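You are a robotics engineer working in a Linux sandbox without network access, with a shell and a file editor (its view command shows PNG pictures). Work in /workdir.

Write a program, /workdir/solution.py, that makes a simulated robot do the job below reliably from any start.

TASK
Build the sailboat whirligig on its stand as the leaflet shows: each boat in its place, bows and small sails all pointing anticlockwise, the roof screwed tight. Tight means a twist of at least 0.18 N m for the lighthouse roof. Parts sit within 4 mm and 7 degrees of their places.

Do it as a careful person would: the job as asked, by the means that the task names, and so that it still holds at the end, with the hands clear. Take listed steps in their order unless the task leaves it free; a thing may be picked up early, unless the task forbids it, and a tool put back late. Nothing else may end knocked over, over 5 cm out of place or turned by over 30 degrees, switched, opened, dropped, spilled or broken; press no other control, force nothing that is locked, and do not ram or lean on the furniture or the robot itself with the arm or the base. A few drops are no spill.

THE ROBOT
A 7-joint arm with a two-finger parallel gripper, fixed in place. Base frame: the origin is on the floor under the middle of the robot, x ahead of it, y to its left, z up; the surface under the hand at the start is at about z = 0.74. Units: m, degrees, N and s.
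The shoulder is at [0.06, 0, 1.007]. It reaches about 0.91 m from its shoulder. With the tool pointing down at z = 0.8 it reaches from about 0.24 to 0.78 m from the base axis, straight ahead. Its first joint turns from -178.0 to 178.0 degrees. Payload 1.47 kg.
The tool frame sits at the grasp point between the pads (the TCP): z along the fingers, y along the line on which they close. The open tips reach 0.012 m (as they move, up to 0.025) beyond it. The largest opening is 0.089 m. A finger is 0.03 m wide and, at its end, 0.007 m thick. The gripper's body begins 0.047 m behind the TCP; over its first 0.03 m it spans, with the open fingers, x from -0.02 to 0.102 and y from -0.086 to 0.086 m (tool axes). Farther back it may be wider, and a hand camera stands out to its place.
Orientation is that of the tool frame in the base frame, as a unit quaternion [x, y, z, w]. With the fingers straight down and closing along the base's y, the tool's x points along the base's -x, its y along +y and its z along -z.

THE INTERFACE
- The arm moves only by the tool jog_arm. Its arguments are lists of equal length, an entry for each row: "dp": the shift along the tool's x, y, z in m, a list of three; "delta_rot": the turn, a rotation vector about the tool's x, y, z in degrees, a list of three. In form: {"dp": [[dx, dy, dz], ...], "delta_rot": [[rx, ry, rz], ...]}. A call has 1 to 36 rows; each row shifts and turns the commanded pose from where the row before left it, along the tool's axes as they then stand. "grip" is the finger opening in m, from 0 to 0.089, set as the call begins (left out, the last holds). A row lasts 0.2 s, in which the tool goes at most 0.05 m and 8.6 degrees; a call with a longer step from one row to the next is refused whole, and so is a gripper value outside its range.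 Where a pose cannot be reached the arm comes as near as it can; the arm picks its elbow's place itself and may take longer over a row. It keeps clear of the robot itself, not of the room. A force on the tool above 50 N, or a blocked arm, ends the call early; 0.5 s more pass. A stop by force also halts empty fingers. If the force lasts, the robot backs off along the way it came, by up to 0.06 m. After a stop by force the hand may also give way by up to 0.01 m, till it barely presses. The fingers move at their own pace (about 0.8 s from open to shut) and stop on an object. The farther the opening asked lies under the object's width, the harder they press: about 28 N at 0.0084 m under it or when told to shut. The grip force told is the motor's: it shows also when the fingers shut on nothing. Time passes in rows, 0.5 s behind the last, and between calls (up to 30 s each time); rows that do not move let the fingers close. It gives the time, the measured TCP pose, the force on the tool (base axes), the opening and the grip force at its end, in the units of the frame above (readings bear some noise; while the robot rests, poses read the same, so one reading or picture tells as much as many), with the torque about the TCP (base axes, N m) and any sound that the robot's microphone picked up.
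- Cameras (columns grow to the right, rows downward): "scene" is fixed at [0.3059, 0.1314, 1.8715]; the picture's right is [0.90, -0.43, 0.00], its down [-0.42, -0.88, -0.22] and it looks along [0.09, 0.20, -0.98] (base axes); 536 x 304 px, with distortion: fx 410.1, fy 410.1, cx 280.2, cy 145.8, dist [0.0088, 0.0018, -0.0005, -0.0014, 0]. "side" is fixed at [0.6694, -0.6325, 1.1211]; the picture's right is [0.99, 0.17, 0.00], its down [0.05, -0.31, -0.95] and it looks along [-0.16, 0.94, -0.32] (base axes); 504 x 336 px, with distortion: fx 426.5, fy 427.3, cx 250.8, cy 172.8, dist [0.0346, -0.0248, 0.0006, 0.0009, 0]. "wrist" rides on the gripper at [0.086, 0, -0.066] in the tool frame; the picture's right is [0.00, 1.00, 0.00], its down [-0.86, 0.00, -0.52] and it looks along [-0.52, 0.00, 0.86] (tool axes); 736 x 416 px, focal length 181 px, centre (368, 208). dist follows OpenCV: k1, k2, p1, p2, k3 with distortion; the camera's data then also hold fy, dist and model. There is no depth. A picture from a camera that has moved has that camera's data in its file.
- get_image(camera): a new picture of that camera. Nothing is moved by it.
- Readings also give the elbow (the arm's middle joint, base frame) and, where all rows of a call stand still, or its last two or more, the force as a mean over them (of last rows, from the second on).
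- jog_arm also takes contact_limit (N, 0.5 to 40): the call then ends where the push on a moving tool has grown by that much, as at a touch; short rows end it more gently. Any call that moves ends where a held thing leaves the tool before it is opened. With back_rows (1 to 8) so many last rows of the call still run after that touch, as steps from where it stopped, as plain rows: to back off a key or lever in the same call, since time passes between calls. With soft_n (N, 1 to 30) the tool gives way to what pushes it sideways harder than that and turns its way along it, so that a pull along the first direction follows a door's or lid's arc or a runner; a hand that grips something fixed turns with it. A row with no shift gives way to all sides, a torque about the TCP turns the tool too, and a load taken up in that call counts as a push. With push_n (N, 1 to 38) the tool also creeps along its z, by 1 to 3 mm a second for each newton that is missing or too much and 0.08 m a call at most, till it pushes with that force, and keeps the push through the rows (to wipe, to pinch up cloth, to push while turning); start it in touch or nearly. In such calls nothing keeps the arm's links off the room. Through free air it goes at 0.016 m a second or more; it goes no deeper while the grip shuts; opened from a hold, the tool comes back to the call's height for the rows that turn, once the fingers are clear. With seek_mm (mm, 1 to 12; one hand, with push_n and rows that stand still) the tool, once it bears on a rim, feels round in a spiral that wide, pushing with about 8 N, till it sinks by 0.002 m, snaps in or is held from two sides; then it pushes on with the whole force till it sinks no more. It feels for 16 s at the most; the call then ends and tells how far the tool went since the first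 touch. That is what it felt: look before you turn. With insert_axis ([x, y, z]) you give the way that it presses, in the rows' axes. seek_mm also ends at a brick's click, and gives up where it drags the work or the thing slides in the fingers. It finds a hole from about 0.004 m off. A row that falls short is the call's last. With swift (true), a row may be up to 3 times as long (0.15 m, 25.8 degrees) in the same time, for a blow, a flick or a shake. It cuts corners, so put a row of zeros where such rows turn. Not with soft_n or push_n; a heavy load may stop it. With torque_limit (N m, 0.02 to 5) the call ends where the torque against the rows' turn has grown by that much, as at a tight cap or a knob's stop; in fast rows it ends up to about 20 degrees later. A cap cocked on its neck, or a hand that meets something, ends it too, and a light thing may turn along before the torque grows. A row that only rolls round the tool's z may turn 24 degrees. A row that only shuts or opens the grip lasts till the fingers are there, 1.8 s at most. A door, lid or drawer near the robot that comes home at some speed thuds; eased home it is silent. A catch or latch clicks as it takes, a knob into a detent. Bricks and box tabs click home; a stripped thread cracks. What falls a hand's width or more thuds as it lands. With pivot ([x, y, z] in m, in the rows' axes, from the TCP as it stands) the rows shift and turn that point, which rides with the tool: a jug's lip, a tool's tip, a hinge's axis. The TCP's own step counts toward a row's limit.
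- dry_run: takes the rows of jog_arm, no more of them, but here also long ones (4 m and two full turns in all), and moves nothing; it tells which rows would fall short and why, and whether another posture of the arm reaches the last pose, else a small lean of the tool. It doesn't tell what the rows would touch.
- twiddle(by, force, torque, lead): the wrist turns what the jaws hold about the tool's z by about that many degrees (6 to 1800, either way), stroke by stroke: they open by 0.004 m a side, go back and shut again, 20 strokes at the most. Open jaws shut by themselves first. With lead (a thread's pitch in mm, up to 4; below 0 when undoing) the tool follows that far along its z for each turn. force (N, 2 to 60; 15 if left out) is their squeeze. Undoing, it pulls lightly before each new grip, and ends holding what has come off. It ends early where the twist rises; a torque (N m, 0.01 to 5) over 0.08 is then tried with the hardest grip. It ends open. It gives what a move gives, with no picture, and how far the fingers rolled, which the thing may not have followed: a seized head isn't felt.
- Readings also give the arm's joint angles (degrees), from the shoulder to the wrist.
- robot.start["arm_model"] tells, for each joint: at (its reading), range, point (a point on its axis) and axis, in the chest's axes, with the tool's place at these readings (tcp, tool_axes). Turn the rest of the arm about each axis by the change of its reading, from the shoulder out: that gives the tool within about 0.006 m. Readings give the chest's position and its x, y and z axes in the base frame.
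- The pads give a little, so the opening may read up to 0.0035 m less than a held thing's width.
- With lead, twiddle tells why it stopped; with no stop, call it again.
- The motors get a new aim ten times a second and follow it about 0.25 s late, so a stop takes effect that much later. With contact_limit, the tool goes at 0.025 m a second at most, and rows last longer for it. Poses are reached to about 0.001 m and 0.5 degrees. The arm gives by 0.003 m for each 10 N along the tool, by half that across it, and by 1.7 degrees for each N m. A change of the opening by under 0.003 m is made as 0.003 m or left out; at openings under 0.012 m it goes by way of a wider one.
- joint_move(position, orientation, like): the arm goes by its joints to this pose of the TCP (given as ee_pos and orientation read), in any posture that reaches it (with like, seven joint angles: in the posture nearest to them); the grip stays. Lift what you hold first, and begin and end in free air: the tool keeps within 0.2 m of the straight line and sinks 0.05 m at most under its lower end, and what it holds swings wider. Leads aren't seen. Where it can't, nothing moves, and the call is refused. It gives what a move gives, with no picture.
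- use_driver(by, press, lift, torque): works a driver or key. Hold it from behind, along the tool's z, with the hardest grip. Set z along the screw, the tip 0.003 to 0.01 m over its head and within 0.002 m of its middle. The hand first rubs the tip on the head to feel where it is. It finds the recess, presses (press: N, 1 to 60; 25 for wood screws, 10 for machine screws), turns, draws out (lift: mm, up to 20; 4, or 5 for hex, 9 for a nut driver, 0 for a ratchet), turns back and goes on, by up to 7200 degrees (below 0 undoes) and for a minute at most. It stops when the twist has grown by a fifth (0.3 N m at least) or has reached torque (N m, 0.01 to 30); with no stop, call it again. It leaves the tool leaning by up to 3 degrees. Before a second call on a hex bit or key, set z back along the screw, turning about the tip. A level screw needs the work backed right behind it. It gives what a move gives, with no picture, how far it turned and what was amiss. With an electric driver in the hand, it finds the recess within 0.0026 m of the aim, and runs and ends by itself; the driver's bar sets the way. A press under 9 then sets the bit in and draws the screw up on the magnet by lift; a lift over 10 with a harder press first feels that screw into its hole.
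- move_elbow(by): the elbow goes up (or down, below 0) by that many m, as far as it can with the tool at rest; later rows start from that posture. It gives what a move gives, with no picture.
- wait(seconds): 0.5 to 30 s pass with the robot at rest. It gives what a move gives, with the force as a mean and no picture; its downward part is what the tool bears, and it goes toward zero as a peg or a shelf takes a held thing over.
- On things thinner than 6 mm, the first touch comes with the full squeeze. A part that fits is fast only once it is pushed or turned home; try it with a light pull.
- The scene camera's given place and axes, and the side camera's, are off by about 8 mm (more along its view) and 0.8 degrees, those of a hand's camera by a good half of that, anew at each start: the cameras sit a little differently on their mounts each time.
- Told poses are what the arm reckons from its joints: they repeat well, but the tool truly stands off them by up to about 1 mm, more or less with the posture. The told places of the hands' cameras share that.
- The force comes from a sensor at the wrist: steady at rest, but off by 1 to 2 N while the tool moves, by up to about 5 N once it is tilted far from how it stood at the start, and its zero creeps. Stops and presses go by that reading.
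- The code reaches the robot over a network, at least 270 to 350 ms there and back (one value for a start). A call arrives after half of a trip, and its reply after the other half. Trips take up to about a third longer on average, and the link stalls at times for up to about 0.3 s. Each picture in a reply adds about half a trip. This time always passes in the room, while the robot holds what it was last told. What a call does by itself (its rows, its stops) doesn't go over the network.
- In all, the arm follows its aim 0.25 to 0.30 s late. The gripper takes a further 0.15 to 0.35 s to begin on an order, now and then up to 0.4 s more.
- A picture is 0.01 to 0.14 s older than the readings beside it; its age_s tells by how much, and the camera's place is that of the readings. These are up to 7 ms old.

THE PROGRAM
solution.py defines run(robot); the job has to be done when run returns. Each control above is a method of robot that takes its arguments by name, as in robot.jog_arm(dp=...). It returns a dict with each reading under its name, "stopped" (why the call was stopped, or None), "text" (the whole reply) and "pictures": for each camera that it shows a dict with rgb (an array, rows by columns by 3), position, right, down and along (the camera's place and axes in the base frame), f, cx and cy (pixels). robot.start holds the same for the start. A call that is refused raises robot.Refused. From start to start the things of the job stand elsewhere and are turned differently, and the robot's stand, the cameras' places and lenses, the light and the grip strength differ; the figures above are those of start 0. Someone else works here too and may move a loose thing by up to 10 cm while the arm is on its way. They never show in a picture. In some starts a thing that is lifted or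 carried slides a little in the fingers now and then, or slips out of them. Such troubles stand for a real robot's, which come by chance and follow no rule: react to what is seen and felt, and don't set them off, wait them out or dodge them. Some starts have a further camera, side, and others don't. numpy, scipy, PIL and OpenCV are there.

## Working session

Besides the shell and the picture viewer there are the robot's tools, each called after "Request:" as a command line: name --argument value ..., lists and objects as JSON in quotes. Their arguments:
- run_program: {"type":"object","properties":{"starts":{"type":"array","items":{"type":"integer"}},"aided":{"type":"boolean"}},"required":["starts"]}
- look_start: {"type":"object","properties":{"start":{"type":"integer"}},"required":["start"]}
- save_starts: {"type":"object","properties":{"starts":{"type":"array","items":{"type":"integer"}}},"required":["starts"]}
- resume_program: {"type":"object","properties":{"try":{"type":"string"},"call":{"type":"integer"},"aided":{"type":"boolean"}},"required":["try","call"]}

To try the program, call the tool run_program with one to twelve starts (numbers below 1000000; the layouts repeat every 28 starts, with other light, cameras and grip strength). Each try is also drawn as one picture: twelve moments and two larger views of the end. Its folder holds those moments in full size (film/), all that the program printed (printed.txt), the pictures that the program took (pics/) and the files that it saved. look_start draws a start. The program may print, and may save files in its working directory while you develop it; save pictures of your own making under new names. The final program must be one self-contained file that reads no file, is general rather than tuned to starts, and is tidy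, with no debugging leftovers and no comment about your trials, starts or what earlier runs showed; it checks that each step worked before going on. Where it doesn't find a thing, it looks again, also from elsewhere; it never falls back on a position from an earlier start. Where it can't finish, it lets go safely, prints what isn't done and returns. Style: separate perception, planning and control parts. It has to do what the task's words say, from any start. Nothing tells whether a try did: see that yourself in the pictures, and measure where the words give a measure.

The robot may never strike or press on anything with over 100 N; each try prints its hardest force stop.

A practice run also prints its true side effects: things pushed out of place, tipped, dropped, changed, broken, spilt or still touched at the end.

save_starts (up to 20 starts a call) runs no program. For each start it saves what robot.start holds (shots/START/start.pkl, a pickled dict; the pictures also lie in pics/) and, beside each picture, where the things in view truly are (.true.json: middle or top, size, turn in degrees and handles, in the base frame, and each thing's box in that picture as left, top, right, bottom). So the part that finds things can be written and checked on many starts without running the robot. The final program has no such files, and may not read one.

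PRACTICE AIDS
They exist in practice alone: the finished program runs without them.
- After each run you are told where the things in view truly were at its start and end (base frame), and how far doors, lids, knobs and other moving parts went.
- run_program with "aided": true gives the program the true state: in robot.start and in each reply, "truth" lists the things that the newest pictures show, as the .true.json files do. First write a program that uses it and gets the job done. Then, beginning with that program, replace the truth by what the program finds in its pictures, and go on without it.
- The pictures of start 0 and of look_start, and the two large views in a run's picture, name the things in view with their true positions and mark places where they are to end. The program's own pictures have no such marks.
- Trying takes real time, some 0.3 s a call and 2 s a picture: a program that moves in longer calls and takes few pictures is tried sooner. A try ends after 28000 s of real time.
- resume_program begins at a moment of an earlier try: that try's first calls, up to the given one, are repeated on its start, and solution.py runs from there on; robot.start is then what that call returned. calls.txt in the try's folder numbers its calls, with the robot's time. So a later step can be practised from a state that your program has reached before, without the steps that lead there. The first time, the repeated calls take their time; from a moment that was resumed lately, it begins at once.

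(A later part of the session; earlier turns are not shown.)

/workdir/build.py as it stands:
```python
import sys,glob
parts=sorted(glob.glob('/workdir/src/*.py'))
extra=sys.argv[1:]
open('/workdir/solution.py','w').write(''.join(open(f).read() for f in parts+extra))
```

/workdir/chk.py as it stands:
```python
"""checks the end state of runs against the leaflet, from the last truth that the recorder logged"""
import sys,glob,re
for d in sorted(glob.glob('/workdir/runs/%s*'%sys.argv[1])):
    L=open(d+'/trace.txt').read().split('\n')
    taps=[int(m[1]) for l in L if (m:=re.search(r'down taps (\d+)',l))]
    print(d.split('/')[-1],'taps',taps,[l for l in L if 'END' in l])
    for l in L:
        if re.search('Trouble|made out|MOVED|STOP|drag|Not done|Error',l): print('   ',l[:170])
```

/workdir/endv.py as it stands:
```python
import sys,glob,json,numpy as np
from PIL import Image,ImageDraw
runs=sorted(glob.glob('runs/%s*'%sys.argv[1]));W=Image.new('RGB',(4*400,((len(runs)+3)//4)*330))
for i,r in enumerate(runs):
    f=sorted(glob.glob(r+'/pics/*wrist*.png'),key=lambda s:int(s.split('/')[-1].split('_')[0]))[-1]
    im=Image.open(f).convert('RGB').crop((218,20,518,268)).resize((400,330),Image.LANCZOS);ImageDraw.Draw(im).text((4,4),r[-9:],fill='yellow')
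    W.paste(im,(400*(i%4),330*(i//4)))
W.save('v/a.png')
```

```bash
cd /workdir && ls && cp -r src src_v8 2>/dev/null; python3 build.py && wc solution.py && awk 'length>120' solution.py | head; python3 -m pyflakes solution.py 2>&1 | head; python3 chk.py 050 2>&1 | head -40
```

```text
build.py
c9.npy
c9b.npy
cal0.py
cases.pkl
chk.py
cols.py
cs.py
det.py
dv.py
ed.py
endv.py
exp
fk.py
fk2.py
fk3.out
fk3.py
fk4.py
fk4s.out
fk4t.out
fk4u.out
fuse.py
hb.py
hd.py
hs.py
hs2.pkl
hs2.py
hs3.py
hs4.pkl
hs4.py
hs5.py
hs6.py
hs7.py
hs8.py
lay.py
leaf.py
lf.py
lg.py
lib0.py
lib1.py
ly.py
m1.py
m2.py
m3.py
mk_cases.py
mkscenes.py
mkstate.py
mo.py
mo2.py
mo3.py
mont.py
p.out
p1.py
p2.py
pics
pk.py
pr.sh
pv.py
q.py
q2.py
q3.py
q4.py
rec.py
rf.py
roofs.py
runs
sc.py
scenes.pkl
shots
show.py
sl.py
solution.py
solution_v6.txt
solution_v7.txt
src
src_v1
src_v2
src_v3
src_v4
src_v5
src_v6
src_v7
start0
sv.py
t1.py
t2.py
t3.py
taps.py
tb.py
top.py
tr.py
trace.txt
v
wa.py
  2362  13571 115180 solution.py
python3.13: No module named pyflakes
050_start1018 taps [1, 1, 2, 1, 1, 1, 1, 1, 1, 1, 1, 1, 1, 1, 1, 1] [' 381 1110.4 END cpu 149 real 895']
050_start92 taps [1, 1, 1, 1, 2, 1, 1, 1, 1, 1, 1, 2, 1, 6, 4, 4, 1] [' 482 1328.0 END cpu 122 real 1008']
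     399 1106.6 Trouble: the sail can't be fitted the way it is held.
050_start93 taps [1, 3, 1, 4, 1, 1, 2, 1, 4, 1, 1, 2, 1, 2, 3, 1, 1] [' 478 1414.8 END cpu 247 real 1166']
     396 1146.1 Trouble: the sail can't be fitted the way it is held.
050_start94 taps [1, 1, 4, 1, 1, 1, 1, 4, 1, 1, 2, 1, 1, 1, 1, 6] [' 421 1215.5 END cpu 145 real 961']
      39  146.7 MOVED brass bearing disc [ 0.52  -0.086  0.744] [ 0.537 -0.015  0.744] 153.0 156.0 0
050_start95 taps [1, 1, 1, 1, 2, 1, 1, 1, 1, 2, 1, 2, 4, 1, 1, 2] [' 443 1233.4 END cpu 130 real 954']
050_start96 taps [1, 1, 2, 1, 1, 1, 9, 1, 2, 1, 1, 1, 2, 1, 1, 1] [' 441 1222.6 END cpu 125 real 925']
     277  789.3 STOP jog_arm stopped in row 4: the held thing left the tool; the commanded pose is now the measured one
     277  789.3 Trouble: stopped in row 4: the held thing left the tool; the commanded pose is now the measured one.
     314  882.8 made out green hull lead [ 0.712 -0.006  0.752] 0.90 ('', array([ 0.712, -0.006,  0.752]), 0) true ([0.713, -0.006, 0.752], 0)
```

Request:
run_program --starts '[1021,1022,1023,1024,1025,1026,1027,1028,1029,1030]'

```text
start 1021: the program ran to its end; ended at 1232 s after 468 calls; force stops 0; side effects: none; picture: runs/051_start1021/film.png
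truly, at the start (base frame, m): whirligig stand middle [0.635, 0.096, 0.834], turned 21.0 degrees; brass bearing disc middle [0.703, -0.424, 0.744], turned 71.0 degrees; teal cross arm middle [0.498, 0.052, 0.756], turned 93.0 degrees; white cross arm middle [0.515, 0.269, 0.756], turned -2.0 degrees; red boat hull middle [0.365, -0.315, 0.752], turned 87.0 degrees; wooden sail middle [0.452, 0.377, 0.81], turned -70.0 degrees; blue boat hull middle [0.3, -0.377, 0.752], turned -88.0 degrees; wooden sail middle [0.517, 0.401, 0.81], turned -70.0 degrees; orange boat hull middle [0.325, 0.056, 0.752], turned 13.0 degrees; wooden sail middle [0.583, 0.426, 0.81], turned -70.0 degrees; green boat hull middle [0.458, -0.408, 0.752], turned -83.0 degrees; wooden sail middle [0.648, 0.45, 0.81], turned -70.0 degrees; white tower piece middle [0.38, -0.195, 0.762], turned 0.0 degrees; black tower piece middle [0.674, -0.233, 0.757], turned -157.0 degrees; gallery disc middle [0.599, -0.116, 0.744], turned -28.0 degrees; lantern bead middle [0.459, -0.164, 0.751], turned 30.0 degrees
truly, at the end (base frame, m): whirligig stand middle [0.635, 0.096, 0.834], turned 21.0 degrees; brass bearing disc middle [0.635, 0.095, 0.784], turned 174.0 degrees; teal cross arm middle [0.635, 0.096, 0.804], turned 44.0 degrees; white cross arm middle [0.635, 0.096, 0.804], turned -46.0 degrees; red boat hull middle [0.714, 0.189, 0.813], turned 134.0 degrees; wooden sail middle [0.712, 0.191, 0.875], turned 133.0 degrees; blue boat hull middle [0.542, 0.176, 0.813], turned -136.0 degrees; wooden sail middle [0.73, 0.018, 0.875], turned 44.0 degrees; orange boat hull middle [0.555, 0.003, 0.813], turned -46.0 degrees; wooden sail middle [0.557, 0.001, 0.875], turned -46.0 degrees; green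 boat hull middle [0.728, 0.016, 0.813], turned 44.0 degrees; wooden sail middle [0.54, 0.174, 0.875], turned -136.0 degrees; white tower piece middle [0.635, 0.096, 0.828], turned 53.0 degrees; black tower piece middle [0.635, 0.095, 0.868], turned -128.0 degrees; gallery disc middle [0.635, 0.096, 0.89], turned 1.0 degrees; lantern bead middle [0.635, 0.095, 0.906], turned 58.0 degrees

start 1022: the program ran to its end; ended at 1419 s after 497 calls; force stops 0; side effects: none; picture: runs/051_start1022/film.png
truly, at the start (base frame, m): whirligig stand middle [0.516, 0.104, 0.834], turned 6.0 degrees; brass bearing disc middle [0.441, -0.036, 0.744], turned 106.0 degrees; teal cross arm middle [0.506, 0.226, 0.756], turned -7.0 degrees; white cross arm middle [0.424, 0.301, 0.756], turned -2.0 degrees; red boat hull middle [0.348, 0.057, 0.752], turned -169.0 degrees; wooden sail middle [0.395, 0.424, 0.81], turned -85.0 degrees; blue boat hull middle [0.511, -0.443, 0.752], turned 174.0 degrees; wooden sail middle [0.465, 0.43, 0.81], turned -85.0 degrees; orange boat hull middle [0.415, -0.188, 0.752], turned 171.0 degrees; wooden sail middle [0.535, 0.437, 0.81], turned -85.0 degrees; green boat hull middle [0.348, -0.381, 0.752], turned 173.0 degrees; wooden sail middle [0.604, 0.443, 0.81], turned -85.0 degrees; white tower piece middle [0.595, -0.04, 0.762], turned -108.0 degrees; black tower piece middle [0.622, -0.194, 0.757], turned -9.0 degrees; gallery disc middle [0.296, -0.235, 0.744], turned -52.0 degrees; lantern bead middle [0.712, -0.339, 0.751], turned -87.0 degrees
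truly, at the end (base frame, m): whirligig stand middle [0.516, 0.104, 0.834], turned 6.0 degrees; brass bearing disc middle [0.516, 0.105, 0.784], turned 143.0 degrees; teal cross arm middle [0.516, 0.104, 0.804], turned 33.0 degrees; white cross arm middle [0.515, 0.104, 0.804], turned -57.0 degrees; red boat hull middle [0.612, 0.182, 0.813], turned 123.0 degrees; wooden sail middle [0.437, 0.199, 0.875], turned -146.0 degrees; blue boat hull middle [0.439, 0.201, 0.813], turned -146.0 degrees; wooden sail middle [0.61, 0.184, 0.875], turned 124.0 degrees; orange boat hull middle [0.42, 0.028, 0.813], turned -56.0 degrees; wooden sail middle [0.421, 0.026, 0.875], turned -56.0 degrees; green boat hull middle [0.592, 0.009, 0.813], turned 34.0 degrees; wooden sail middle [0.594, 0.011, 0.875], turned 34.0 degrees; white tower piece middle [0.517, 0.105, 0.828], turned -86.0 degrees; black tower piece middle [0.516, 0.104, 0.868], turned 29.0 degrees; gallery disc middle [0.516, 0.104, 0.89], turned 7.0 degrees; lantern bead middle [0.516, 0.104, 0.906], turned -38.0 degrees
Trouble: stopped in row 12: the held thing left the tool; the commanded pose is now the measured one.

start 1023: the program ran to its end; ended at 1138 s after 400 calls; force stops 0; side effects: none; picture: runs/051_start1023/film.png
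truly, at the start (base frame, m): whirligig stand middle [0.533, -0.07, 0.834], turned 22.0 degrees; brass bearing disc middle [0.686, -0.073, 0.744], turned -6.0 degrees; teal cross arm middle [0.432, 0.132, 0.756], turned -8.0 degrees; white cross arm middle [0.56, 0.243, 0.756], turned 7.0 degrees; red boat hull middle [0.343, -0.2, 0.752], turned 39.0 degrees; wooden sail middle [0.4, 0.414, 0.81], turned -110.0 degrees; blue boat hull middle [0.406, -0.432, 0.752], turned -41.0 degrees; wooden sail middle [0.466, 0.39, 0.81], turned -110.0 degrees; orange boat hull middle [0.354, 0.039, 0.752], turned 21.0 degrees; wooden sail middle [0.532, 0.366, 0.81], turned -110.0 degrees; green boat hull middle [0.555, -0.23, 0.752], turned -37.0 degrees; wooden sail middle [0.598, 0.342, 0.81], turned -110.0 degrees; white tower piece middle [0.592, -0.364, 0.762], turned 13.0 degrees; black tower piece middle [0.496, -0.554, 0.757], turned 15.0 degrees; gallery disc middle [0.415, -0.301, 0.744], turned -99.0 degrees; lantern bead middle [0.654, -0.255, 0.751], turned 54.0 degrees
truly, at the end (base frame, m): whirligig stand middle [0.533, -0.07, 0.834], turned 22.0 degrees; brass bearing disc middle [0.533, -0.07, 0.784], turned 10.0 degrees; teal cross arm middle [0.533, -0.069, 0.804], turned -19.0 degrees; white cross arm middle [0.532, -0.069, 0.804], turned 71.0 degrees; red boat hull middle [0.652, -0.098, 0.813], turned 71.0 degrees; wooden sail middle [0.558, 0.05, 0.875], turned 160.0 degrees; blue boat hull middle [0.561, 0.05, 0.813], turned 162.0 degrees; wooden sail middle [0.413, -0.044, 0.875], turned -109.0 degrees; orange boat hull middle [0.414, -0.041, 0.813], turned -109.0 degrees; wooden sail middle [0.653, -0.095, 0.875], turned 71.0 degrees;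 green boat hull middle [0.504, -0.19, 0.813], turned -19.0 degrees; wooden sail middle [0.507, -0.191, 0.875], turned -19.0 degrees; white tower piece middle [0.533, -0.07, 0.828], turned 37.0 degrees; black tower piece middle [0.533, -0.07, 0.868], turned 56.0 degrees; gallery disc middle [0.532, -0.07, 0.89], turned -59.0 degrees; lantern bead middle [0.533, -0.07, 0.906], turned 80.0 degrees

start 1024: the program ran to its end; ended at 2118 s after 592 calls; force stops 0; side effects: none; picture: runs/051_start1024/film.png
truly, at the start (base frame, m): whirligig stand middle [0.397, -0.059, 0.834], turned -90.0 degrees; brass bearing disc middle [0.525, -0.451, 0.744], turned -32.0 degrees; teal cross arm middle [0.513, 0.083, 0.756], turned -174.0 degrees; white cross arm middle [0.477, 0.204, 0.756], turned 7.0 degrees; red boat hull middle [0.329, -0.303, 0.752], turned 64.0 degrees; wooden sail middle [0.322, 0.311, 0.81], turned -84.0 degrees; blue boat hull middle [0.369, -0.461, 0.752], turned -107.0 degrees; wooden sail middle [0.391, 0.318, 0.81], turned -84.0 degrees; orange boat hull middle [0.653, -0.187, 0.752], turned -175.0 degrees; wooden sail middle [0.461, 0.325, 0.81], turned -84.0 degrees; green boat hull middle [0.528, -0.565, 0.752], turned 166.0 degrees; wooden sail middle [0.531, 0.332, 0.81], turned -84.0 degrees; white tower piece middle [0.678, -0.342, 0.762], turned -1.0 degrees; black tower piece middle [0.768, -0.462, 0.757], turned -50.0 degrees; gallery disc middle [0.464, -0.218, 0.744], turned 3.0 degrees; lantern bead middle [0.434, -0.586, 0.751], turned -21.0 degrees
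truly, at the end (base frame, m): whirligig stand middle [0.397, -0.059, 0.834], turned -90.0 degrees; brass bearing disc middle [0.397, -0.059, 0.784], turned -6.0 degrees; teal cross arm middle [0.397, -0.06, 0.804], turned -154.0 degrees; white cross arm middle [0.397, -0.06, 0.804], turned -66.0 degrees; red boat hull middle [0.503, 0.003, 0.813], turned 116.0 degrees; wooden sail middle [0.334, 0.047, 0.875], turned -156.0 degrees; blue boat hull middle [0.337, 0.048, 0.813], turned -158.0 degrees; wooden sail middle [0.293, -0.125, 0.875], turned -64.0 degrees; orange boat hull middle [0.291, -0.123, 0.813], turned -64.0 degrees; wooden sail middle [0.46, -0.166, 0.875], turned 25.0 degrees; green boat hull middle [0.457, -0.167, 0.813], turned 24.0 degrees; wooden sail middle [0.501, 0.006, 0.875], turned 116.0 degrees; white tower piece middle [0.397, -0.059, 0.828], turned 29.0 degrees; black tower piece middle [0.397, -0.059, 0.868], turned -84.0 degrees; gallery disc middle [0.398, -0.059, 0.89], turned 103.0 degrees; lantern bead middle [0.397, -0.06, 0.906], turned -10.0 degrees
Trouble: the black tower piece isn't where it was.
Trouble: the black tower piece isn't where it was.

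start 1025: the program ran to its end; ended at 1270 s after 427 calls; force stops 0; side effects: none; picture: runs/051_start1025/film.png
truly, at the start (base frame, m): whirligig stand middle [0.504, 0.057, 0.834], turned -90.0 degrees; brass bearing disc middle [0.553, -0.131, 0.744], turned -79.0 degrees; teal cross arm middle [0.547, 0.269, 0.756], turned -3.0 degrees; white cross arm middle [0.503, 0.342, 0.756], turned 4.0 degrees; red boat hull middle [0.377, 0.116, 0.752], turned 68.0 degrees; wooden sail middle [0.448, 0.448, 0.81], turned -83.0 degrees; blue boat hull middle [0.399, -0.374, 0.752], turned 66.0 degrees; wooden sail middle [0.517, 0.457, 0.81], turned -83.0 degrees; orange boat hull middle [0.613, 0.1, 0.752], turned 97.0 degrees; wooden sail middle [0.587, 0.466, 0.81], turned -83.0 degrees; green boat hull middle [0.509, -0.24, 0.752], turned 28.0 degrees; wooden sail middle [0.656, 0.475, 0.81], turned -83.0 degrees; white tower piece middle [0.693, -0.17, 0.762], turned -13.0 degrees; black tower piece middle [0.497, -0.387, 0.757], turned 111.0 degrees; gallery disc middle [0.666, -0.071, 0.744], turned 54.0 degrees; lantern bead middle [0.393, 0.006, 0.751], turned 91.0 degrees
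truly, at the end (base frame, m): whirligig stand middle [0.503, 0.057, 0.834], turned -90.0 degrees; brass bearing disc middle [0.503, 0.057, 0.784], turned -62.0 degrees; teal cross arm middle [0.503, 0.056, 0.804], turned -11.0 degrees; white cross arm middle [0.503, 0.056, 0.804], turned 78.0 degrees; red boat hull middle [0.625, 0.045, 0.813], turned 80.0 degrees; wooden sail middle [0.381, 0.066, 0.875], turned -101.0 degrees; blue boat hull middle [0.518, 0.178, 0.813], turned 168.0 degrees; wooden sail middle [0.626, 0.047, 0.875], turned 80.0 degrees; orange boat hull middle [0.381, 0.068, 0.813], turned -101.0 degrees; wooden sail middle [0.491, -0.067, 0.875], turned -11.0 degrees; green boat hull middle [0.489, -0.066, 0.813], turned -12.0 degrees; wooden sail middle [0.515, 0.179, 0.875], turned 169.0 degrees; white tower piece middle [0.504, 0.057, 0.828], turned 8.0 degrees; black tower piece middle [0.503, 0.057, 0.868], turned 161.0 degrees; gallery disc middle [0.503, 0.057, 0.89], turned 59.0 degrees; lantern bead middle [0.504, 0.057, 0.906], turned -130.0 degrees

start 1026: the program ran to its end; ended at 1683 s after 578 calls; force stops 0; side effects: none; picture: runs/051_start1026/film.png
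truly, at the start (base frame, m): whirligig stand middle [0.513, 0.431, 0.834], turned 138.0 degrees; brass bearing disc middle [0.66, 0.217, 0.744], turned 60.0 degrees; teal cross arm middle [0.258, 0.448, 0.756], turned 16.0 degrees; white cross arm middle [0.35, 0.631, 0.756], turned -45.0 degrees; red boat hull middle [0.623, -0.049, 0.752], turned -57.0 degrees; wooden sail middle [0.01, 0.543, 0.81], turned -70.0 degrees; blue boat hull middle [0.756, 0.073, 0.752], turned 26.0 degrees; wooden sail middle [0.076, 0.567, 0.81], turned -70.0 degrees; orange boat hull middle [0.378, 0.318, 0.752], turned -93.0 degrees; wooden sail middle [0.142, 0.591, 0.81], turned -70.0 degrees; green boat hull middle [0.565, 0.122, 0.752], turned 51.0 degrees; wooden sail middle [0.208, 0.615, 0.81], turned -70.0 degrees; white tower piece middle [0.729, 0.311, 0.762], turned -120.0 degrees; black tower piece middle [0.595, 0.266, 0.757], turned 35.0 degrees; gallery disc middle [0.478, 0.239, 0.744], turned 117.0 degrees; lantern bead middle [0.795, 0.205, 0.751], turned 168.0 degrees
truly, at the end (base frame, m): whirligig stand middle [0.513, 0.431, 0.834], turned 138.0 degrees; brass bearing disc middle [0.513, 0.431, 0.784], turned 85.0 degrees; teal cross arm middle [0.512, 0.431, 0.804], turned 73.0 degrees; white cross arm middle [0.512, 0.431, 0.804], turned 163.0 degrees; red boat hull middle [0.536, 0.551, 0.813], turned 163.0 degrees; wooden sail middle [0.492, 0.31, 0.875], turned -17.0 degrees; blue boat hull middle [0.393, 0.456, 0.813], turned -108.0 degrees; wooden sail middle [0.533, 0.551, 0.875], turned 162.0 degrees; orange boat hull middle [0.489, 0.311, 0.813], turned -17.0 degrees; wooden sail middle [0.392, 0.453, 0.875], turned -108.0 degrees; green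 boat hull middle [0.632, 0.406, 0.813], turned 73.0 degrees; wooden sail middle [0.633, 0.408, 0.875], turned 73.0 degrees; white tower piece middle [0.512, 0.432, 0.828], turned -101.0 degrees; black tower piece middle [0.513, 0.431, 0.868], turned 48.0 degrees; gallery disc middle [0.513, 0.431, 0.89], turned 99.0 degrees; lantern bead middle [0.513, 0.431, 0.906], turned -168.0 degrees
Trouble: stopped in row 7: the held thing left the tool; the commanded pose is now the measured one.
Trouble: stopped in row 13: the held thing left the tool; the commanded pose is now the measured one.

start 1027: the program ran to its end; ended at 1156 s after 444 calls; force stops 0; side effects: none; picture: runs/051_start1027/film.png
truly, at the start (base frame, m): whirligig stand middle [0.428, 0.07, 0.834], turned 84.0 degrees; brass bearing disc middle [0.688, -0.022, 0.744], turned -154.0 degrees; teal cross arm middle [0.445, 0.223, 0.756], turned -2.0 degrees; white cross arm middle [0.487, 0.288, 0.756], turned -175.0 degrees; red boat hull middle [0.608, -0.174, 0.752], turned 179.0 degrees; wooden sail middle [0.458, 0.442, 0.81], turned -99.0 degrees; blue boat hull middle [0.342, -0.465, 0.752], turned 30.0 degrees; wooden sail middle [0.527, 0.432, 0.81], turned -99.0 degrees; orange boat hull middle [0.374, -0.114, 0.752], turned -22.0 degrees; wooden sail middle [0.596, 0.421, 0.81], turned -99.0 degrees; green boat hull middle [0.509, -0.232, 0.752], turned -1.0 degrees; wooden sail middle [0.665, 0.411, 0.81], turned -99.0 degrees; white tower piece middle [0.457, -0.397, 0.762], turned 114.0 degrees; black tower piece middle [0.587, -0.394, 0.757], turned 104.0 degrees; gallery disc middle [0.562, 0.0, 0.744], turned 109.0 degrees; lantern bead middle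 [0.512, -0.287, 0.751], turned -107.0 degrees
truly, at the end (base frame, m): whirligig stand middle [0.428, 0.07, 0.834], turned 84.0 degrees; brass bearing disc middle [0.427, 0.07, 0.784], turned -136.0 degrees; teal cross arm middle [0.427, 0.07, 0.804], turned 45.0 degrees; white cross arm middle [0.427, 0.069, 0.804], turned 134.0 degrees; red boat hull middle [0.505, 0.164, 0.813], turned 135.0 degrees; wooden sail middle [0.504, 0.166, 0.875], turned 136.0 degrees; blue boat hull middle [0.333, 0.148, 0.813], turned -136.0 degrees; wooden sail middle [0.331, 0.146, 0.875], turned -136.0 degrees; orange boat hull middle [0.349, -0.025, 0.813], turned -45.0 degrees; wooden sail middle [0.352, -0.027, 0.875], turned -44.0 degrees; green boat hull middle [0.52, -0.01, 0.813], turned 45.0 degrees; wooden sail middle [0.522, -0.009, 0.875], turned 45.0 degrees; white tower piece middle [0.428, 0.07, 0.828], turned 177.0 degrees; black tower piece middle [0.427, 0.07, 0.868], turned 149.0 degrees; gallery disc middle [0.428, 0.07, 0.89], turned 123.0 degrees; lantern bead middle [0.427, 0.07, 0.906], turned -32.0 degrees

start 1028: the program ran to its end; ended at 1327 s after 454 calls; force stops 0; side effects: none; picture: runs/051_start1028/film.png
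truly, at the start (base frame, m): whirligig stand middle [0.524, 0.341, 0.834], turned -48.0 degrees; brass bearing disc middle [0.741, -0.148, 0.744], turned 144.0 degrees; teal cross arm middle [0.29, 0.243, 0.756], turned -57.0 degrees; white cross arm middle [0.365, 0.479, 0.756], turned -116.0 degrees; red boat hull middle [0.584, 0.096, 0.752], turned -135.0 degrees; wooden sail middle [0.168, 0.507, 0.81], turned -39.0 degrees; blue boat hull middle [0.634, -0.032, 0.752], turned 29.0 degrees; wooden sail middle [0.213, 0.561, 0.81], turned -39.0 degrees; orange boat hull middle [0.703, 0.208, 0.752], turned -115.0 degrees; wooden sail middle [0.257, 0.615, 0.81], turned -39.0 degrees; green boat hull middle [0.731, 0.03, 0.752], turned 116.0 degrees; wooden sail middle [0.302, 0.669, 0.81], turned -39.0 degrees; white tower piece middle [0.771, 0.134, 0.762], turned 115.0 degrees; black tower piece middle [0.517, 0.13, 0.757], turned 78.0 degrees; gallery disc middle [0.844, -0.061, 0.744], turned -175.0 degrees; lantern bead middle [0.85, 0.183, 0.751], turned -70.0 degrees
truly, at the end (base frame, m): whirligig stand middle [0.524, 0.341, 0.834], turned -48.0 degrees; brass bearing disc middle [0.523, 0.341, 0.784], turned -173.0 degrees; teal cross arm middle [0.523, 0.341, 0.804], turned -109.0 degrees; white cross arm middle [0.523, 0.341, 0.804], turned 161.0 degrees; red boat hull middle [0.551, 0.46, 0.813], turned 161.0 degrees; wooden sail middle [0.549, 0.461, 0.875], turned 161.0 degrees; blue boat hull middle [0.404, 0.369, 0.813], turned -109.0 degrees; wooden sail middle [0.644, 0.315, 0.875], turned 72.0 degrees; orange boat hull middle [0.495, 0.222, 0.813], turned -18.0 degrees; wooden sail middle [0.496, 0.221, 0.875], turned -18.0 degrees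; green boat hull middle [0.643, 0.312, 0.813], turned 72.0 degrees; wooden sail middle [0.404, 0.367, 0.875], turned -109.0 degrees; white tower piece middle [0.524, 0.341, 0.828], turned 143.0 degrees; black tower piece middle [0.523, 0.341, 0.868], turned 103.0 degrees; gallery disc middle [0.523, 0.341, 0.89], turned -105.0 degrees; lantern bead middle [0.524, 0.342, 0.906], turned -6.0 degrees

start 1029: the program ran to its end; ended at 1464 s after 542 calls; force stops 0; side effects: none; picture: runs/051_start1029/film.png
truly, at the start (base frame, m): whirligig stand middle [0.38, 0.442, 0.834], turned 125.0 degrees; brass bearing disc middle [0.82, 0.322, 0.744], turned -152.0 degrees; teal cross arm middle [0.241, 0.763, 0.756], turned 132.0 degrees; white cross arm middle [0.283, 0.312, 0.756], turned -31.0 degrees; red boat hull middle [0.407, 0.087, 0.752], turned -152.0 degrees; wooden sail middle [0.065, 0.491, 0.81], turned -63.0 degrees; blue boat hull middle [0.512, -0.011, 0.752], turned -11.0 degrees; wooden sail middle [0.127, 0.522, 0.81], turned -63.0 degrees; orange boat hull middle [0.475, 0.312, 0.752], turned 23.0 degrees; wooden sail middle [0.19, 0.554, 0.81], turned -63.0 degrees; green boat hull middle [0.577, 0.119, 0.752], turned 169.0 degrees; wooden sail middle [0.252, 0.586, 0.81], turned -63.0 degrees; white tower piece middle [0.71, 0.153, 0.762], turned 29.0 degrees; black tower piece middle [0.61, 0.41, 0.757], turned -82.0 degrees; gallery disc middle [0.686, 0.344, 0.744], turned 175.0 degrees; lantern bead middle [0.547, 0.236, 0.751], turned -99.0 degrees
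truly, at the end (base frame, m): whirligig stand middle [0.38, 0.442, 0.834], turned 125.0 degrees; brass bearing disc middle [0.38, 0.442, 0.784], turned -63.0 degrees; teal cross arm middle [0.38, 0.443, 0.804], turned 88.0 degrees; white cross arm middle [0.38, 0.443, 0.804], turned -2.0 degrees; red boat hull middle [0.372, 0.565, 0.813], turned 178.0 degrees; wooden sail middle [0.258, 0.432, 0.875], turned -92.0 degrees; blue boat hull middle [0.258, 0.435, 0.813], turned -92.0 degrees; wooden sail middle [0.369, 0.565, 0.875], turned 178.0 degrees; orange boat hull middle [0.388, 0.321, 0.813], turned -2.0 degrees; wooden sail middle [0.39, 0.321, 0.875], turned -2.0 degrees; green boat hull middle [0.503, 0.451, 0.813], turned 88.0 degrees; wooden sail middle [0.503, 0.454, 0.875], turned 88.0 degrees; white tower piece middle [0.379, 0.442, 0.828], turned 67.0 degrees; black tower piece middle [0.38, 0.443, 0.868], turned -54.0 degrees; gallery disc middle [0.38, 0.443, 0.89], turned -157.0 degrees; lantern bead middle [0.38, 0.443, 0.906], turned -73.0 degrees
Trouble: the brass disc isn't where it was.

start 1030: the program ran to its end; ended at 1423 s after 543 calls; force stops 0; side effects: none; picture: runs/051_start1030/film.png
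truly, at the start (base frame, m): whirligig stand middle [0.354, 0.432, 0.834], turned 23.0 degrees; brass bearing disc middle [0.51, 0.295, 0.744], turned 173.0 degrees; teal cross arm middle [0.062, 0.424, 0.756], turned 137.0 degrees; white cross arm middle [0.207, 0.541, 0.756], turned 57.0 degrees; red boat hull middle [0.473, 0.088, 0.752], turned -48.0 degrees; wooden sail middle [0.038, 0.621, 0.81], turned -63.0 degrees; blue boat hull middle [0.573, -0.029, 0.752], turned -27.0 degrees; wooden sail middle [0.1, 0.653, 0.81], turned -63.0 degrees; orange boat hull middle [0.579, 0.136, 0.752], turned -74.0 degrees; wooden sail middle [0.163, 0.685, 0.81], turned -63.0 degrees; green boat hull middle [0.717, 0.032, 0.752], turned 131.0 degrees; wooden sail middle [0.225, 0.716, 0.81], turned -63.0 degrees; white tower piece middle [0.636, 0.333, 0.762], turned 25.0 degrees; black tower piece middle [0.85, 0.273, 0.757], turned 144.0 degrees; gallery disc middle [0.421, 0.238, 0.744], turned -26.0 degrees; lantern bead middle [0.54, 0.464, 0.751], turned 140.0 degrees
truly, at the end (base frame, m): whirligig stand middle [0.353, 0.43, 0.834], turned 23.0 degrees; brass bearing disc middle [0.354, 0.43, 0.784], turned -152.0 degrees; teal cross arm middle [0.354, 0.43, 0.804], turned 52.0 degrees; white cross arm middle [0.354, 0.43, 0.804], turned 141.0 degrees; red boat hull middle [0.42, 0.534, 0.813], turned 142.0 degrees; wooden sail middle [0.29, 0.326, 0.875], turned -38.0 degrees; blue boat hull middle [0.253, 0.499, 0.813], turned -130.0 degrees; wooden sail middle [0.418, 0.535, 0.875], turned 142.0 degrees; orange boat hull middle [0.288, 0.328, 0.813], turned -38.0 degrees; wooden sail middle [0.457, 0.364, 0.875], turned 50.0 degrees; green boat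 hull middle [0.456, 0.361, 0.813], turned 50.0 degrees; wooden sail middle [0.252, 0.498, 0.875], turned -130.0 degrees; white tower piece middle [0.353, 0.43, 0.828], turned 44.0 degrees; black tower piece middle [0.353, 0.43, 0.868], turned -150.0 degrees; gallery disc middle [0.353, 0.43, 0.89], turned -5.0 degrees; lantern bead middle [0.353, 0.43, 0.906], turned 155.0 degrees
```

```bash
cd /workdir && export OMP_NUM_THREADS=1 OPENBLAS_NUM_THREADS=1; cp solution.py solution_v8.txt; python3 endv.py 051 2>&1 | tail -3; for d in runs/051_*; do echo $d $(cat $d/printed.txt | wc -l) $(grep -c -i "not done" $d/printed.txt); done; for d in runs/051_*; do grep -n twiddle $d/calls.txt | tail -1 | cut -c1-260; done
```

```text
runs/051_start1021 0 0
runs/051_start1022 1 0
runs/051_start1023 0 0
runs/051_start1024 2 0
runs/051_start1025 0 0
runs/051_start1026 2 0
runs/051_start1027 0 0
runs/051_start1028 0 0
runs/051_start1029 1 0
runs/051_start1030 0 0
290:290 799.5 s twiddle
323:323 978.6 s twiddle
229:229 709.8 s twiddle
411:411 1597.0 s twiddle
241:241 749.6 s twiddle
295:295 931.9 s twiddle
273:273 733.2 s twiddle
268:268 809.4 s twiddle
354:354 1018.6 s twiddle
360:360 906.1 s twiddle
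```

View /workdir/v/a.png

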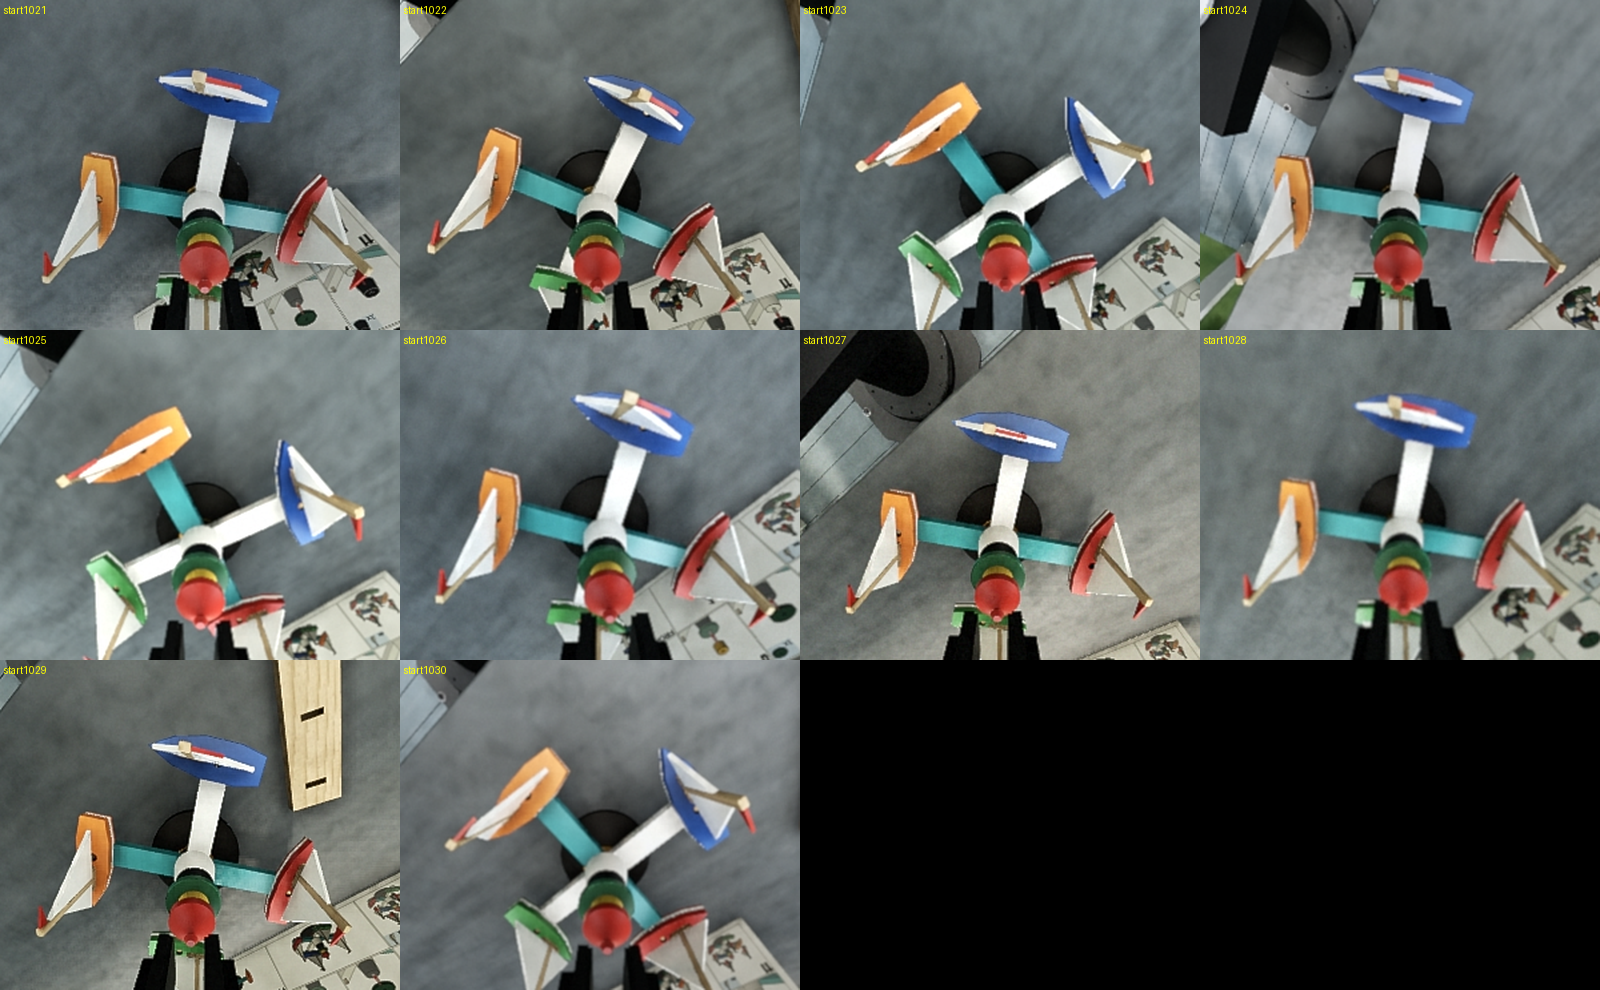

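```bash
cd /workdir && cat runs/051_start1024/calls.txt | awk '{printf "%s:%s:%s ", $1,$2,$4} NR%12==0{print ""}' | sed -n 1,40p | cut -c1-330; ls runs/051_start1024 runs/051_start1024/pics | head -20; cat pv.py
```

```text
1:1.4:jog_arm 2:5.3:joint_move 3:6.6:jog_arm 4:12.9:jog_arm 5:13.2:get_image 6:17.2:jog_arm 7:17.6:get_image 8:21.6:jog_arm 9:22.0:get_image 10:25.9:jog_arm 11:26.3:get_image 12:30.2:jog_arm 
13:30.6:get_image 14:34.0:jog_arm 15:34.4:get_image 16:39.1:jog_arm 17:39.5:get_image 18:44.4:jog_arm 19:44.8:get_image 20:49.5:jog_arm 21:49.9:get_image 22:54.7:jog_arm 23:55.0:get_image 24:59.8:jog_arm 
25:60.1:get_image 26:92.0:jog_arm 27:92.4:get_image 28:97.5:jog_arm 29:97.9:get_image 30:102.7:jog_arm 31:103.1:get_image 32:108.3:jog_arm 33:108.7:get_image 34:136.1:jog_arm 35:143.8:jog_arm 36:145.6:move_elbow 
37:146.0:get_image 38:148.0:jog_arm 39:151.5:jog_arm 40:151.9:get_image 41:154.1:jog_arm 42:154.4:get_image 43:156.6:jog_arm 44:161.8:jog_arm 45:162.1:get_image 46:165.0:jog_arm 47:170.0:jog_arm 48:174.7:jog_arm 
49:176.4:jog_arm 50:178.0:jog_arm 51:181.2:jog_arm 52:181.6:get_image 53:185.3:jog_arm 54:190.4:jog_arm 55:190.7:get_image 56:192.6:jog_arm 57:196.1:jog_arm 58:196.5:get_image 59:199.0:jog_arm 60:199.4:get_image 
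61:201.6:jog_arm 62:205.9:jog_arm 63:206.3:get_image 64:209.3:jog_arm 65:214.1:jog_arm 66:218.8:jog_arm 67:220.8:jog_arm 68:223.2:jog_arm 69:225.5:jog_arm 70:225.9:get_image 71:228.0:jog_arm 72:233.4:jog_arm 
73:233.8:get_image 74:235.7:jog_arm 75:239.2:jog_arm 76:239.5:get_image 77:241.9:jog_arm 78:242.3:get_image 79:244.4:jog_arm 80:249.5:jog_arm 81:249.8:get_image 82:252.3:jog_arm 83:257.1:jog_arm 84:261.8:jog_arm 
85:263.6:jog_arm 86:265.9:jog_arm 87:268.3:jog_arm 88:268.6:get_image 89:271.7:jog_arm 90:276.7:jog_arm 91:277.0:get_image 92:279.1:jog_arm 93:282.7:jog_arm 94:283.0:get_image 95:285.7:jog_arm 96:286.1:get_image 
97:288.2:jog_arm 98:293.1:jog_arm 99:293.5:get_image 100:296.8:jog_arm 101:303.0:jog_arm 102:309.1:jog_arm 103:310.9:jog_arm 104:312.4:jog_arm 105:315.7:jog_arm 106:316.1:get_image 107:320.6:jog_arm 108:324.6:jog_arm 
109:325.0:get_image 110:327.8:wait 111:329.8:jog_arm 112:333.5:jog_arm 113:334.9:jog_arm 114:336.3:joint_move 115:338.3:jog_arm 116:341.4:jog_arm 117:341.8:get_image 118:345.8:jog_arm 119:346.1:get_image 120:350.1:jog_arm 
121:350.5:get_image 122:354.4:jog_arm 123:354.8:get_image 124:358.8:jog_arm 125:359.2:get_image 126:362.6:jog_arm 127:364.2:move_elbow 128:364.6:get_image 129:369.4:jog_arm 130:369.7:get_image 131:374.5:jog_arm 132:374.8:get_image 
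133:379.6:jog_arm 134:380.0:get_image 135:384.8:jog_arm 136:385.1:get_image 137:389.9:jog_arm 138:390.3:get_image 139:423.7:jog_arm 140:424.1:get_image 141:429.3:jog_arm 142:429.6:get_image 143:435.5:jog_arm 144:435.9:get_image 
145:442.8:jog_arm 146:443.1:get_image 147:478.6:jog_arm 148:485.1:jog_arm 149:485.5:get_image 150:490.9:jog_arm 151:491.3:get_image 152:496.8:jog_arm 153:497.2:get_image 154:502.4:jog_arm 155:502.8:get_image 156:539.4:jog_arm 
157:545.8:jog_arm 158:546.1:get_image 159:551.4:jog_arm 160:551.7:get_image 161:556.9:jog_arm 162:557.3:get_image 163:563.6:jog_arm 164:564.0:get_image 165:600.5:jog_arm 166:606.9:jog_arm 167:607.2:get_image 168:613.5:jog_arm 
169:613.9:get_image 170:619.1:jog_arm 171:619.5:get_image 172:625.3:jog_arm 173:625.7:get_image 174:662.0:jog_arm 175:668.1:jog_arm 176:668.4:get_image 177:673.6:jog_arm 178:674.0:get_image 179:678.8:jog_arm 180:679.1:get_image 
181:684.3:jog_arm 182:684.7:get_image 183:713.5:jog_arm 184:719.4:jog_arm 185:719.8:get_image 186:725.0:jog_arm 187:725.3:get_image 188:730.5:jog_arm 189:730.9:get_image 190:736.0:jog_arm 191:736.5:get_image 192:761.0:jog_arm 
193:767.9:jog_arm 194:771.0:jog_arm 195:773.5:jog_arm 196:777.6:jog_arm 197:780.0:jog_arm 198:786.3:jog_arm 199:786.7:get_image 200:791.9:jog_arm 201:792.3:get_image 202:797.5:jog_arm 203:797.8:get_image 204:803.0:jog_arm 
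205:803.4:get_image 206:826.6:wait 207:828.5:jog_arm 208:836.3:jog_arm 209:837.6:jog_arm 210:839.8:joint_move 211:842.1:jog_arm 212:845.2:jog_arm 213:845.6:get_image 214:849.6:jog_arm 215:850.0:get_image 216:854.0:jog_arm 
217:854.4:get_image 218:858.4:jog_arm 219:858.7:get_image 220:862.7:jog_arm 221:863.1:get_image 222:866.5:jog_arm 223:868.1:move_elbow 224:868.5:get_image 225:873.3:jog_arm 226:873.6:get_image 227:878.4:jog_arm 228:878.7:get_image 
229:883.5:jog_arm 230:883.9:get_image 231:888.7:jog_arm 232:889.0:get_image 233:893.8:jog_arm 234:894.2:get_image 235:923.5:jog_arm 236:928.4:jog_arm 237:928.8:get_image 238:934.0:jog_arm 239:934.4:get_image 240:939.6:jog_arm 
241:940.0:get_image 242:945.2:jog_arm 243:945.6:get_image 244:970.9:jog_arm 245:976.9:jog_arm 246:977.2:get_image 247:982.5:jog_arm 248:982.8:get_image 249:988.0:jog_arm 250:988.4:get_image 251:994.6:jog_arm 252:995.0:get_image 
253:1027.7:jog_arm 254:1034.0:jog_arm 255:1034.4:get_image 256:1039.6:jog_arm 257:1039.9:get_image 258:1045.9:jog_arm 259:1046.2:get_image 260:1052.4:jog_arm 261:1052.8:get_image 262:1089.4:jog_arm 263:1095.9:jog_arm 264:1096.3:get_image 
265:1101.7:jog_arm 266:1102.0:get_image 267:1107.9:jog_arm 268:1108.3:get_image 269:1113.5:jog_arm 270:1113.8:get_image 271:1146.8:jog_arm 272:1153.1:jog_arm 273:1153.5:get_image 274:1159.9:jog_arm 275:1160.2:get_image 276:1165.4:jog_arm 
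277:1165.8:get_image 278:1171.7:jog_arm 279:1172.1:get_image 280:1204.2:jog_arm 281:1211.8:jog_arm 282:1212.2:get_image 283:1214.3:jog_arm 284:1217.9:jog_arm 285:1218.3:get_image 286:1220.9:jog_arm 287:1221.2:get_image 288:1223.4:jog_arm 
289:1226.5:jog_arm 290:1228.7:move_elbow 291:1231.9:jog_arm 292:1234.2:jog_arm 293:1236.0:jog_arm 294:1237.5:jog_arm 295:1239.4:jog_arm 296:1242.4:jog_arm 297:1242.7:get_image 298:1244.8:jog_arm 299:1248.4:jog_arm 300:1248.8:get_image 
301:1251.6:jog_arm 302:1251.9:get_image 303:1254.1:jog_arm 304:1259.2:jog_arm 305:1259.6:get_image 306:1265.8:jog_arm 307:1271.2:jog_arm 308:1276.4:jog_arm 309:1278.2:jog_arm 310:1279.7:jog_arm 311:1282.5:jog_arm 312:1282.9:get_image 
313:1288.9:jog_arm 314:1293.8:jog_arm 315:1294.1:get_image 316:1296.2:jog_arm 317:1299.8:jog_arm 318:1300.2:get_image 319:1302.5:jog_arm 320:1302.8:get_image 321:1305.4:jog_arm 322:1311.8:jog_arm 323:1312.2:get_image 324:1316.6:jog_arm 
325:1319.4:jog_arm 326:1321.0:jog_arm 327:1322.6:jog_arm 328:1324.1:jog_arm 329:1325.8:jog_arm 330:1327.3:jog_arm 331:1328.8:jog_arm 332:1330.3:jog_arm 333:1331.9:jog_arm 334:1333.5:jog_arm 335:1335.2:jog_arm 336:1336.7:jog_arm 
337:1338.2:jog_arm 338:1339.8:jog_arm 339:1341.3:jog_arm 340:1342.8:jog_arm 341:1344.5:jog_arm 342:1346.0:jog_arm 343:1347.7:jog_arm 344:1349.2:jog_arm 345:1350.7:jog_arm 346:1352.2:jog_arm 347:1354.0:jog_arm 348:1355.5:jog_arm 
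349:1357.1:jog_arm 350:1358.6:jog_arm 351:1360.0:jog_arm 352:1361.6:jog_arm 353:1366.4:jog_arm 354:1368.0:jog_arm 355:1369.5:jog_arm 356:1372.3:jog_arm 357:1372.6:get_image 358:1375.9:jog_arm 359:1381.6:jog_arm 360:1381.9:get_image 
361:1383.9:jog_arm 362:1387.4:jog_arm 363:1387.8:get_image 364:1390.1:jog_arm 365:1390.5:get_image 366:1392.6:jog_arm 367:1399.7:jog_arm 368:1400.0:get_image 369:1403.6:jog_arm 370:1406.5:jog_arm 371:1408.0:jog_arm 372:1409.6:jog_arm 
373:1411.1:jog_arm 374:1415.1:jog_arm 375:1416.8:jog_arm 376:1418.4:jog_arm 377:1420.9:jog_arm 378:1421.2:get_image 379:1424.8:jog_arm 380:1430.9:jog_arm 381:1431.2:get_image 382:1433.3:jog_arm 383:1436.8:jog_arm 384:1437.2:get_image 
385:1439.2:jog_arm 386:1439.6:get_image 387:1442.1:jog_arm 388:1445.8:jog_arm 389:1446.2:get_image 390:1450.1:jog_arm 391:1452.7:jog_arm 392:1454.4:jog_arm 393:1456.0:jog_arm 394:1458.4:jog_arm 395:1458.7:get_image 396:1461.7:jog_arm 
397:1464.7:jog_arm 398:1467.4:jog_arm 399:1488.5:twiddle 400:1494.0:jog_arm 401:1495.7:jog_arm 402:1517.5:twiddle 403:1523.1:jog_arm 404:1524.8:jog_arm 405:1546.7:twiddle 406:1552.2:jog_arm 407:1554.0:jog_arm 408:1575.6:twiddle 
409:1581.1:jog_arm 410:1582.9:jog_arm 411:1597.0:twiddle 412:1599.0:jog_arm 413:1600.3:jog_arm 414:1602.0:jog_arm 415:1604.4:jog_arm 416:1604.8:get_image 417:1610.6:jog_arm 418:1617.2:jog_arm 419:1617.6:get_image 420:1619.5:jog_arm 
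421:1623.1:jog_arm 422:1623.5:get_image 423:1626.1:jog_arm 424:1626.5:get_image 425:1629.0:jog_arm 426:1634.9:jog_arm 427:1635.2:get_image 428:1639.6:jog_arm 429:1642.9:jog_arm 430:1644.6:jog_arm 431:1646.2:jog_arm 432:1648.4:jog_arm 
433:1648.8:get_image 434:1652.5:jog_arm 435:1658.1:jog_arm 436:1658.5:get_image 437:1660.4:jog_arm 438:1663.9:jog_arm 439:1664.3:get_image 440:1666.9:jog_arm 441:1667.2:get_image 442:1669.4:jog_arm 443:1679.3:jog_arm 444:1679.7:get_image 
445:1687.2:jog_arm 446:1690.7:jog_arm 447:1692.5:jog_arm 448:1694.1:jog_arm 449:1696.7:jog_arm 450:1697.0:get_image 451:1700.5:jog_arm 452:1705.3:jog_arm 453:1705.7:get_image 454:1707.7:jog_arm 455:1711.2:jog_arm 456:1711.5:get_image 
457:1714.2:jog_arm 458:1714.5:get_image 459:1716.7:jog_arm 460:1724.4:jog_arm 461:1724.8:get_image 462:1730.5:jog_arm 463:1734.1:jog_arm 464:1736.0:jog_arm 465:1737.6:jog_arm 466:1740.2:jog_arm 467:1740.6:get_image 468:1745.0:jog_arm 
469:1752.0:jog_arm 470:1758.7:jog_arm 471:1759.1:get_image 472:1761.0:jog_arm 473:1764.6:jog_arm 474:1764.9:get_image 475:1767.6:jog_arm 476:1767.9:get_image 477:1770.1:jog_arm 478:1775.5:jog_arm 479:1780.6:jog_arm 480:1781.0:get_image 
runs/051_start1024:
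calls.txt
film
film.png
pics
printed.txt
solution.py

runs/051_start1024/pics:
000_scene.json
000_scene.png
000_side.json
000_side.png
000_wrist.json
000_wrist.png
007_wrist.json
007_wrist.png
009_wrist.json
009_wrist.png
012_wrist.json
import sys,glob
from PIL import Image,ImageDraw
def pics(run):
    d=glob.glob('runs/'+run)[0]
    calls=[int(l.split()[0]) for l in open(d+'/calls.txt') if 'get_image' in l]
    fs=sorted(glob.glob(d+'/pics/*_wrist.png'),key=lambda f:int(f.split('/')[-1].split('_')[0]))[1:]
    return dict(zip(calls,fs))
if __name__=='__main__':
    box=eval(sys.argv[1]);sc=float(sys.argv[2]);rows=[a.split(':') for a in sys.argv[3:]]
    w,h=int((box[2]-box[0])*sc),int((box[3]-box[1])*sc);n=max(len(r[1].split(',')) for r in rows)
    W=Image.new('RGB',(n*w,len(rows)*h))
    for j,(r,cs) in enumerate(rows):
        P=pics(r)
        for i,c in enumerate(cs.split(',')):
            im=Image.open(P[int(c)]).convert('RGB').crop(box).resize((w,h),Image.LANCZOS);ImageDraw.Draw(im).text((4,4),r[-4:]+' '+c,fill='yellow');W.paste(im,(i*w,j*h))
    W.save('v/a.png')
```

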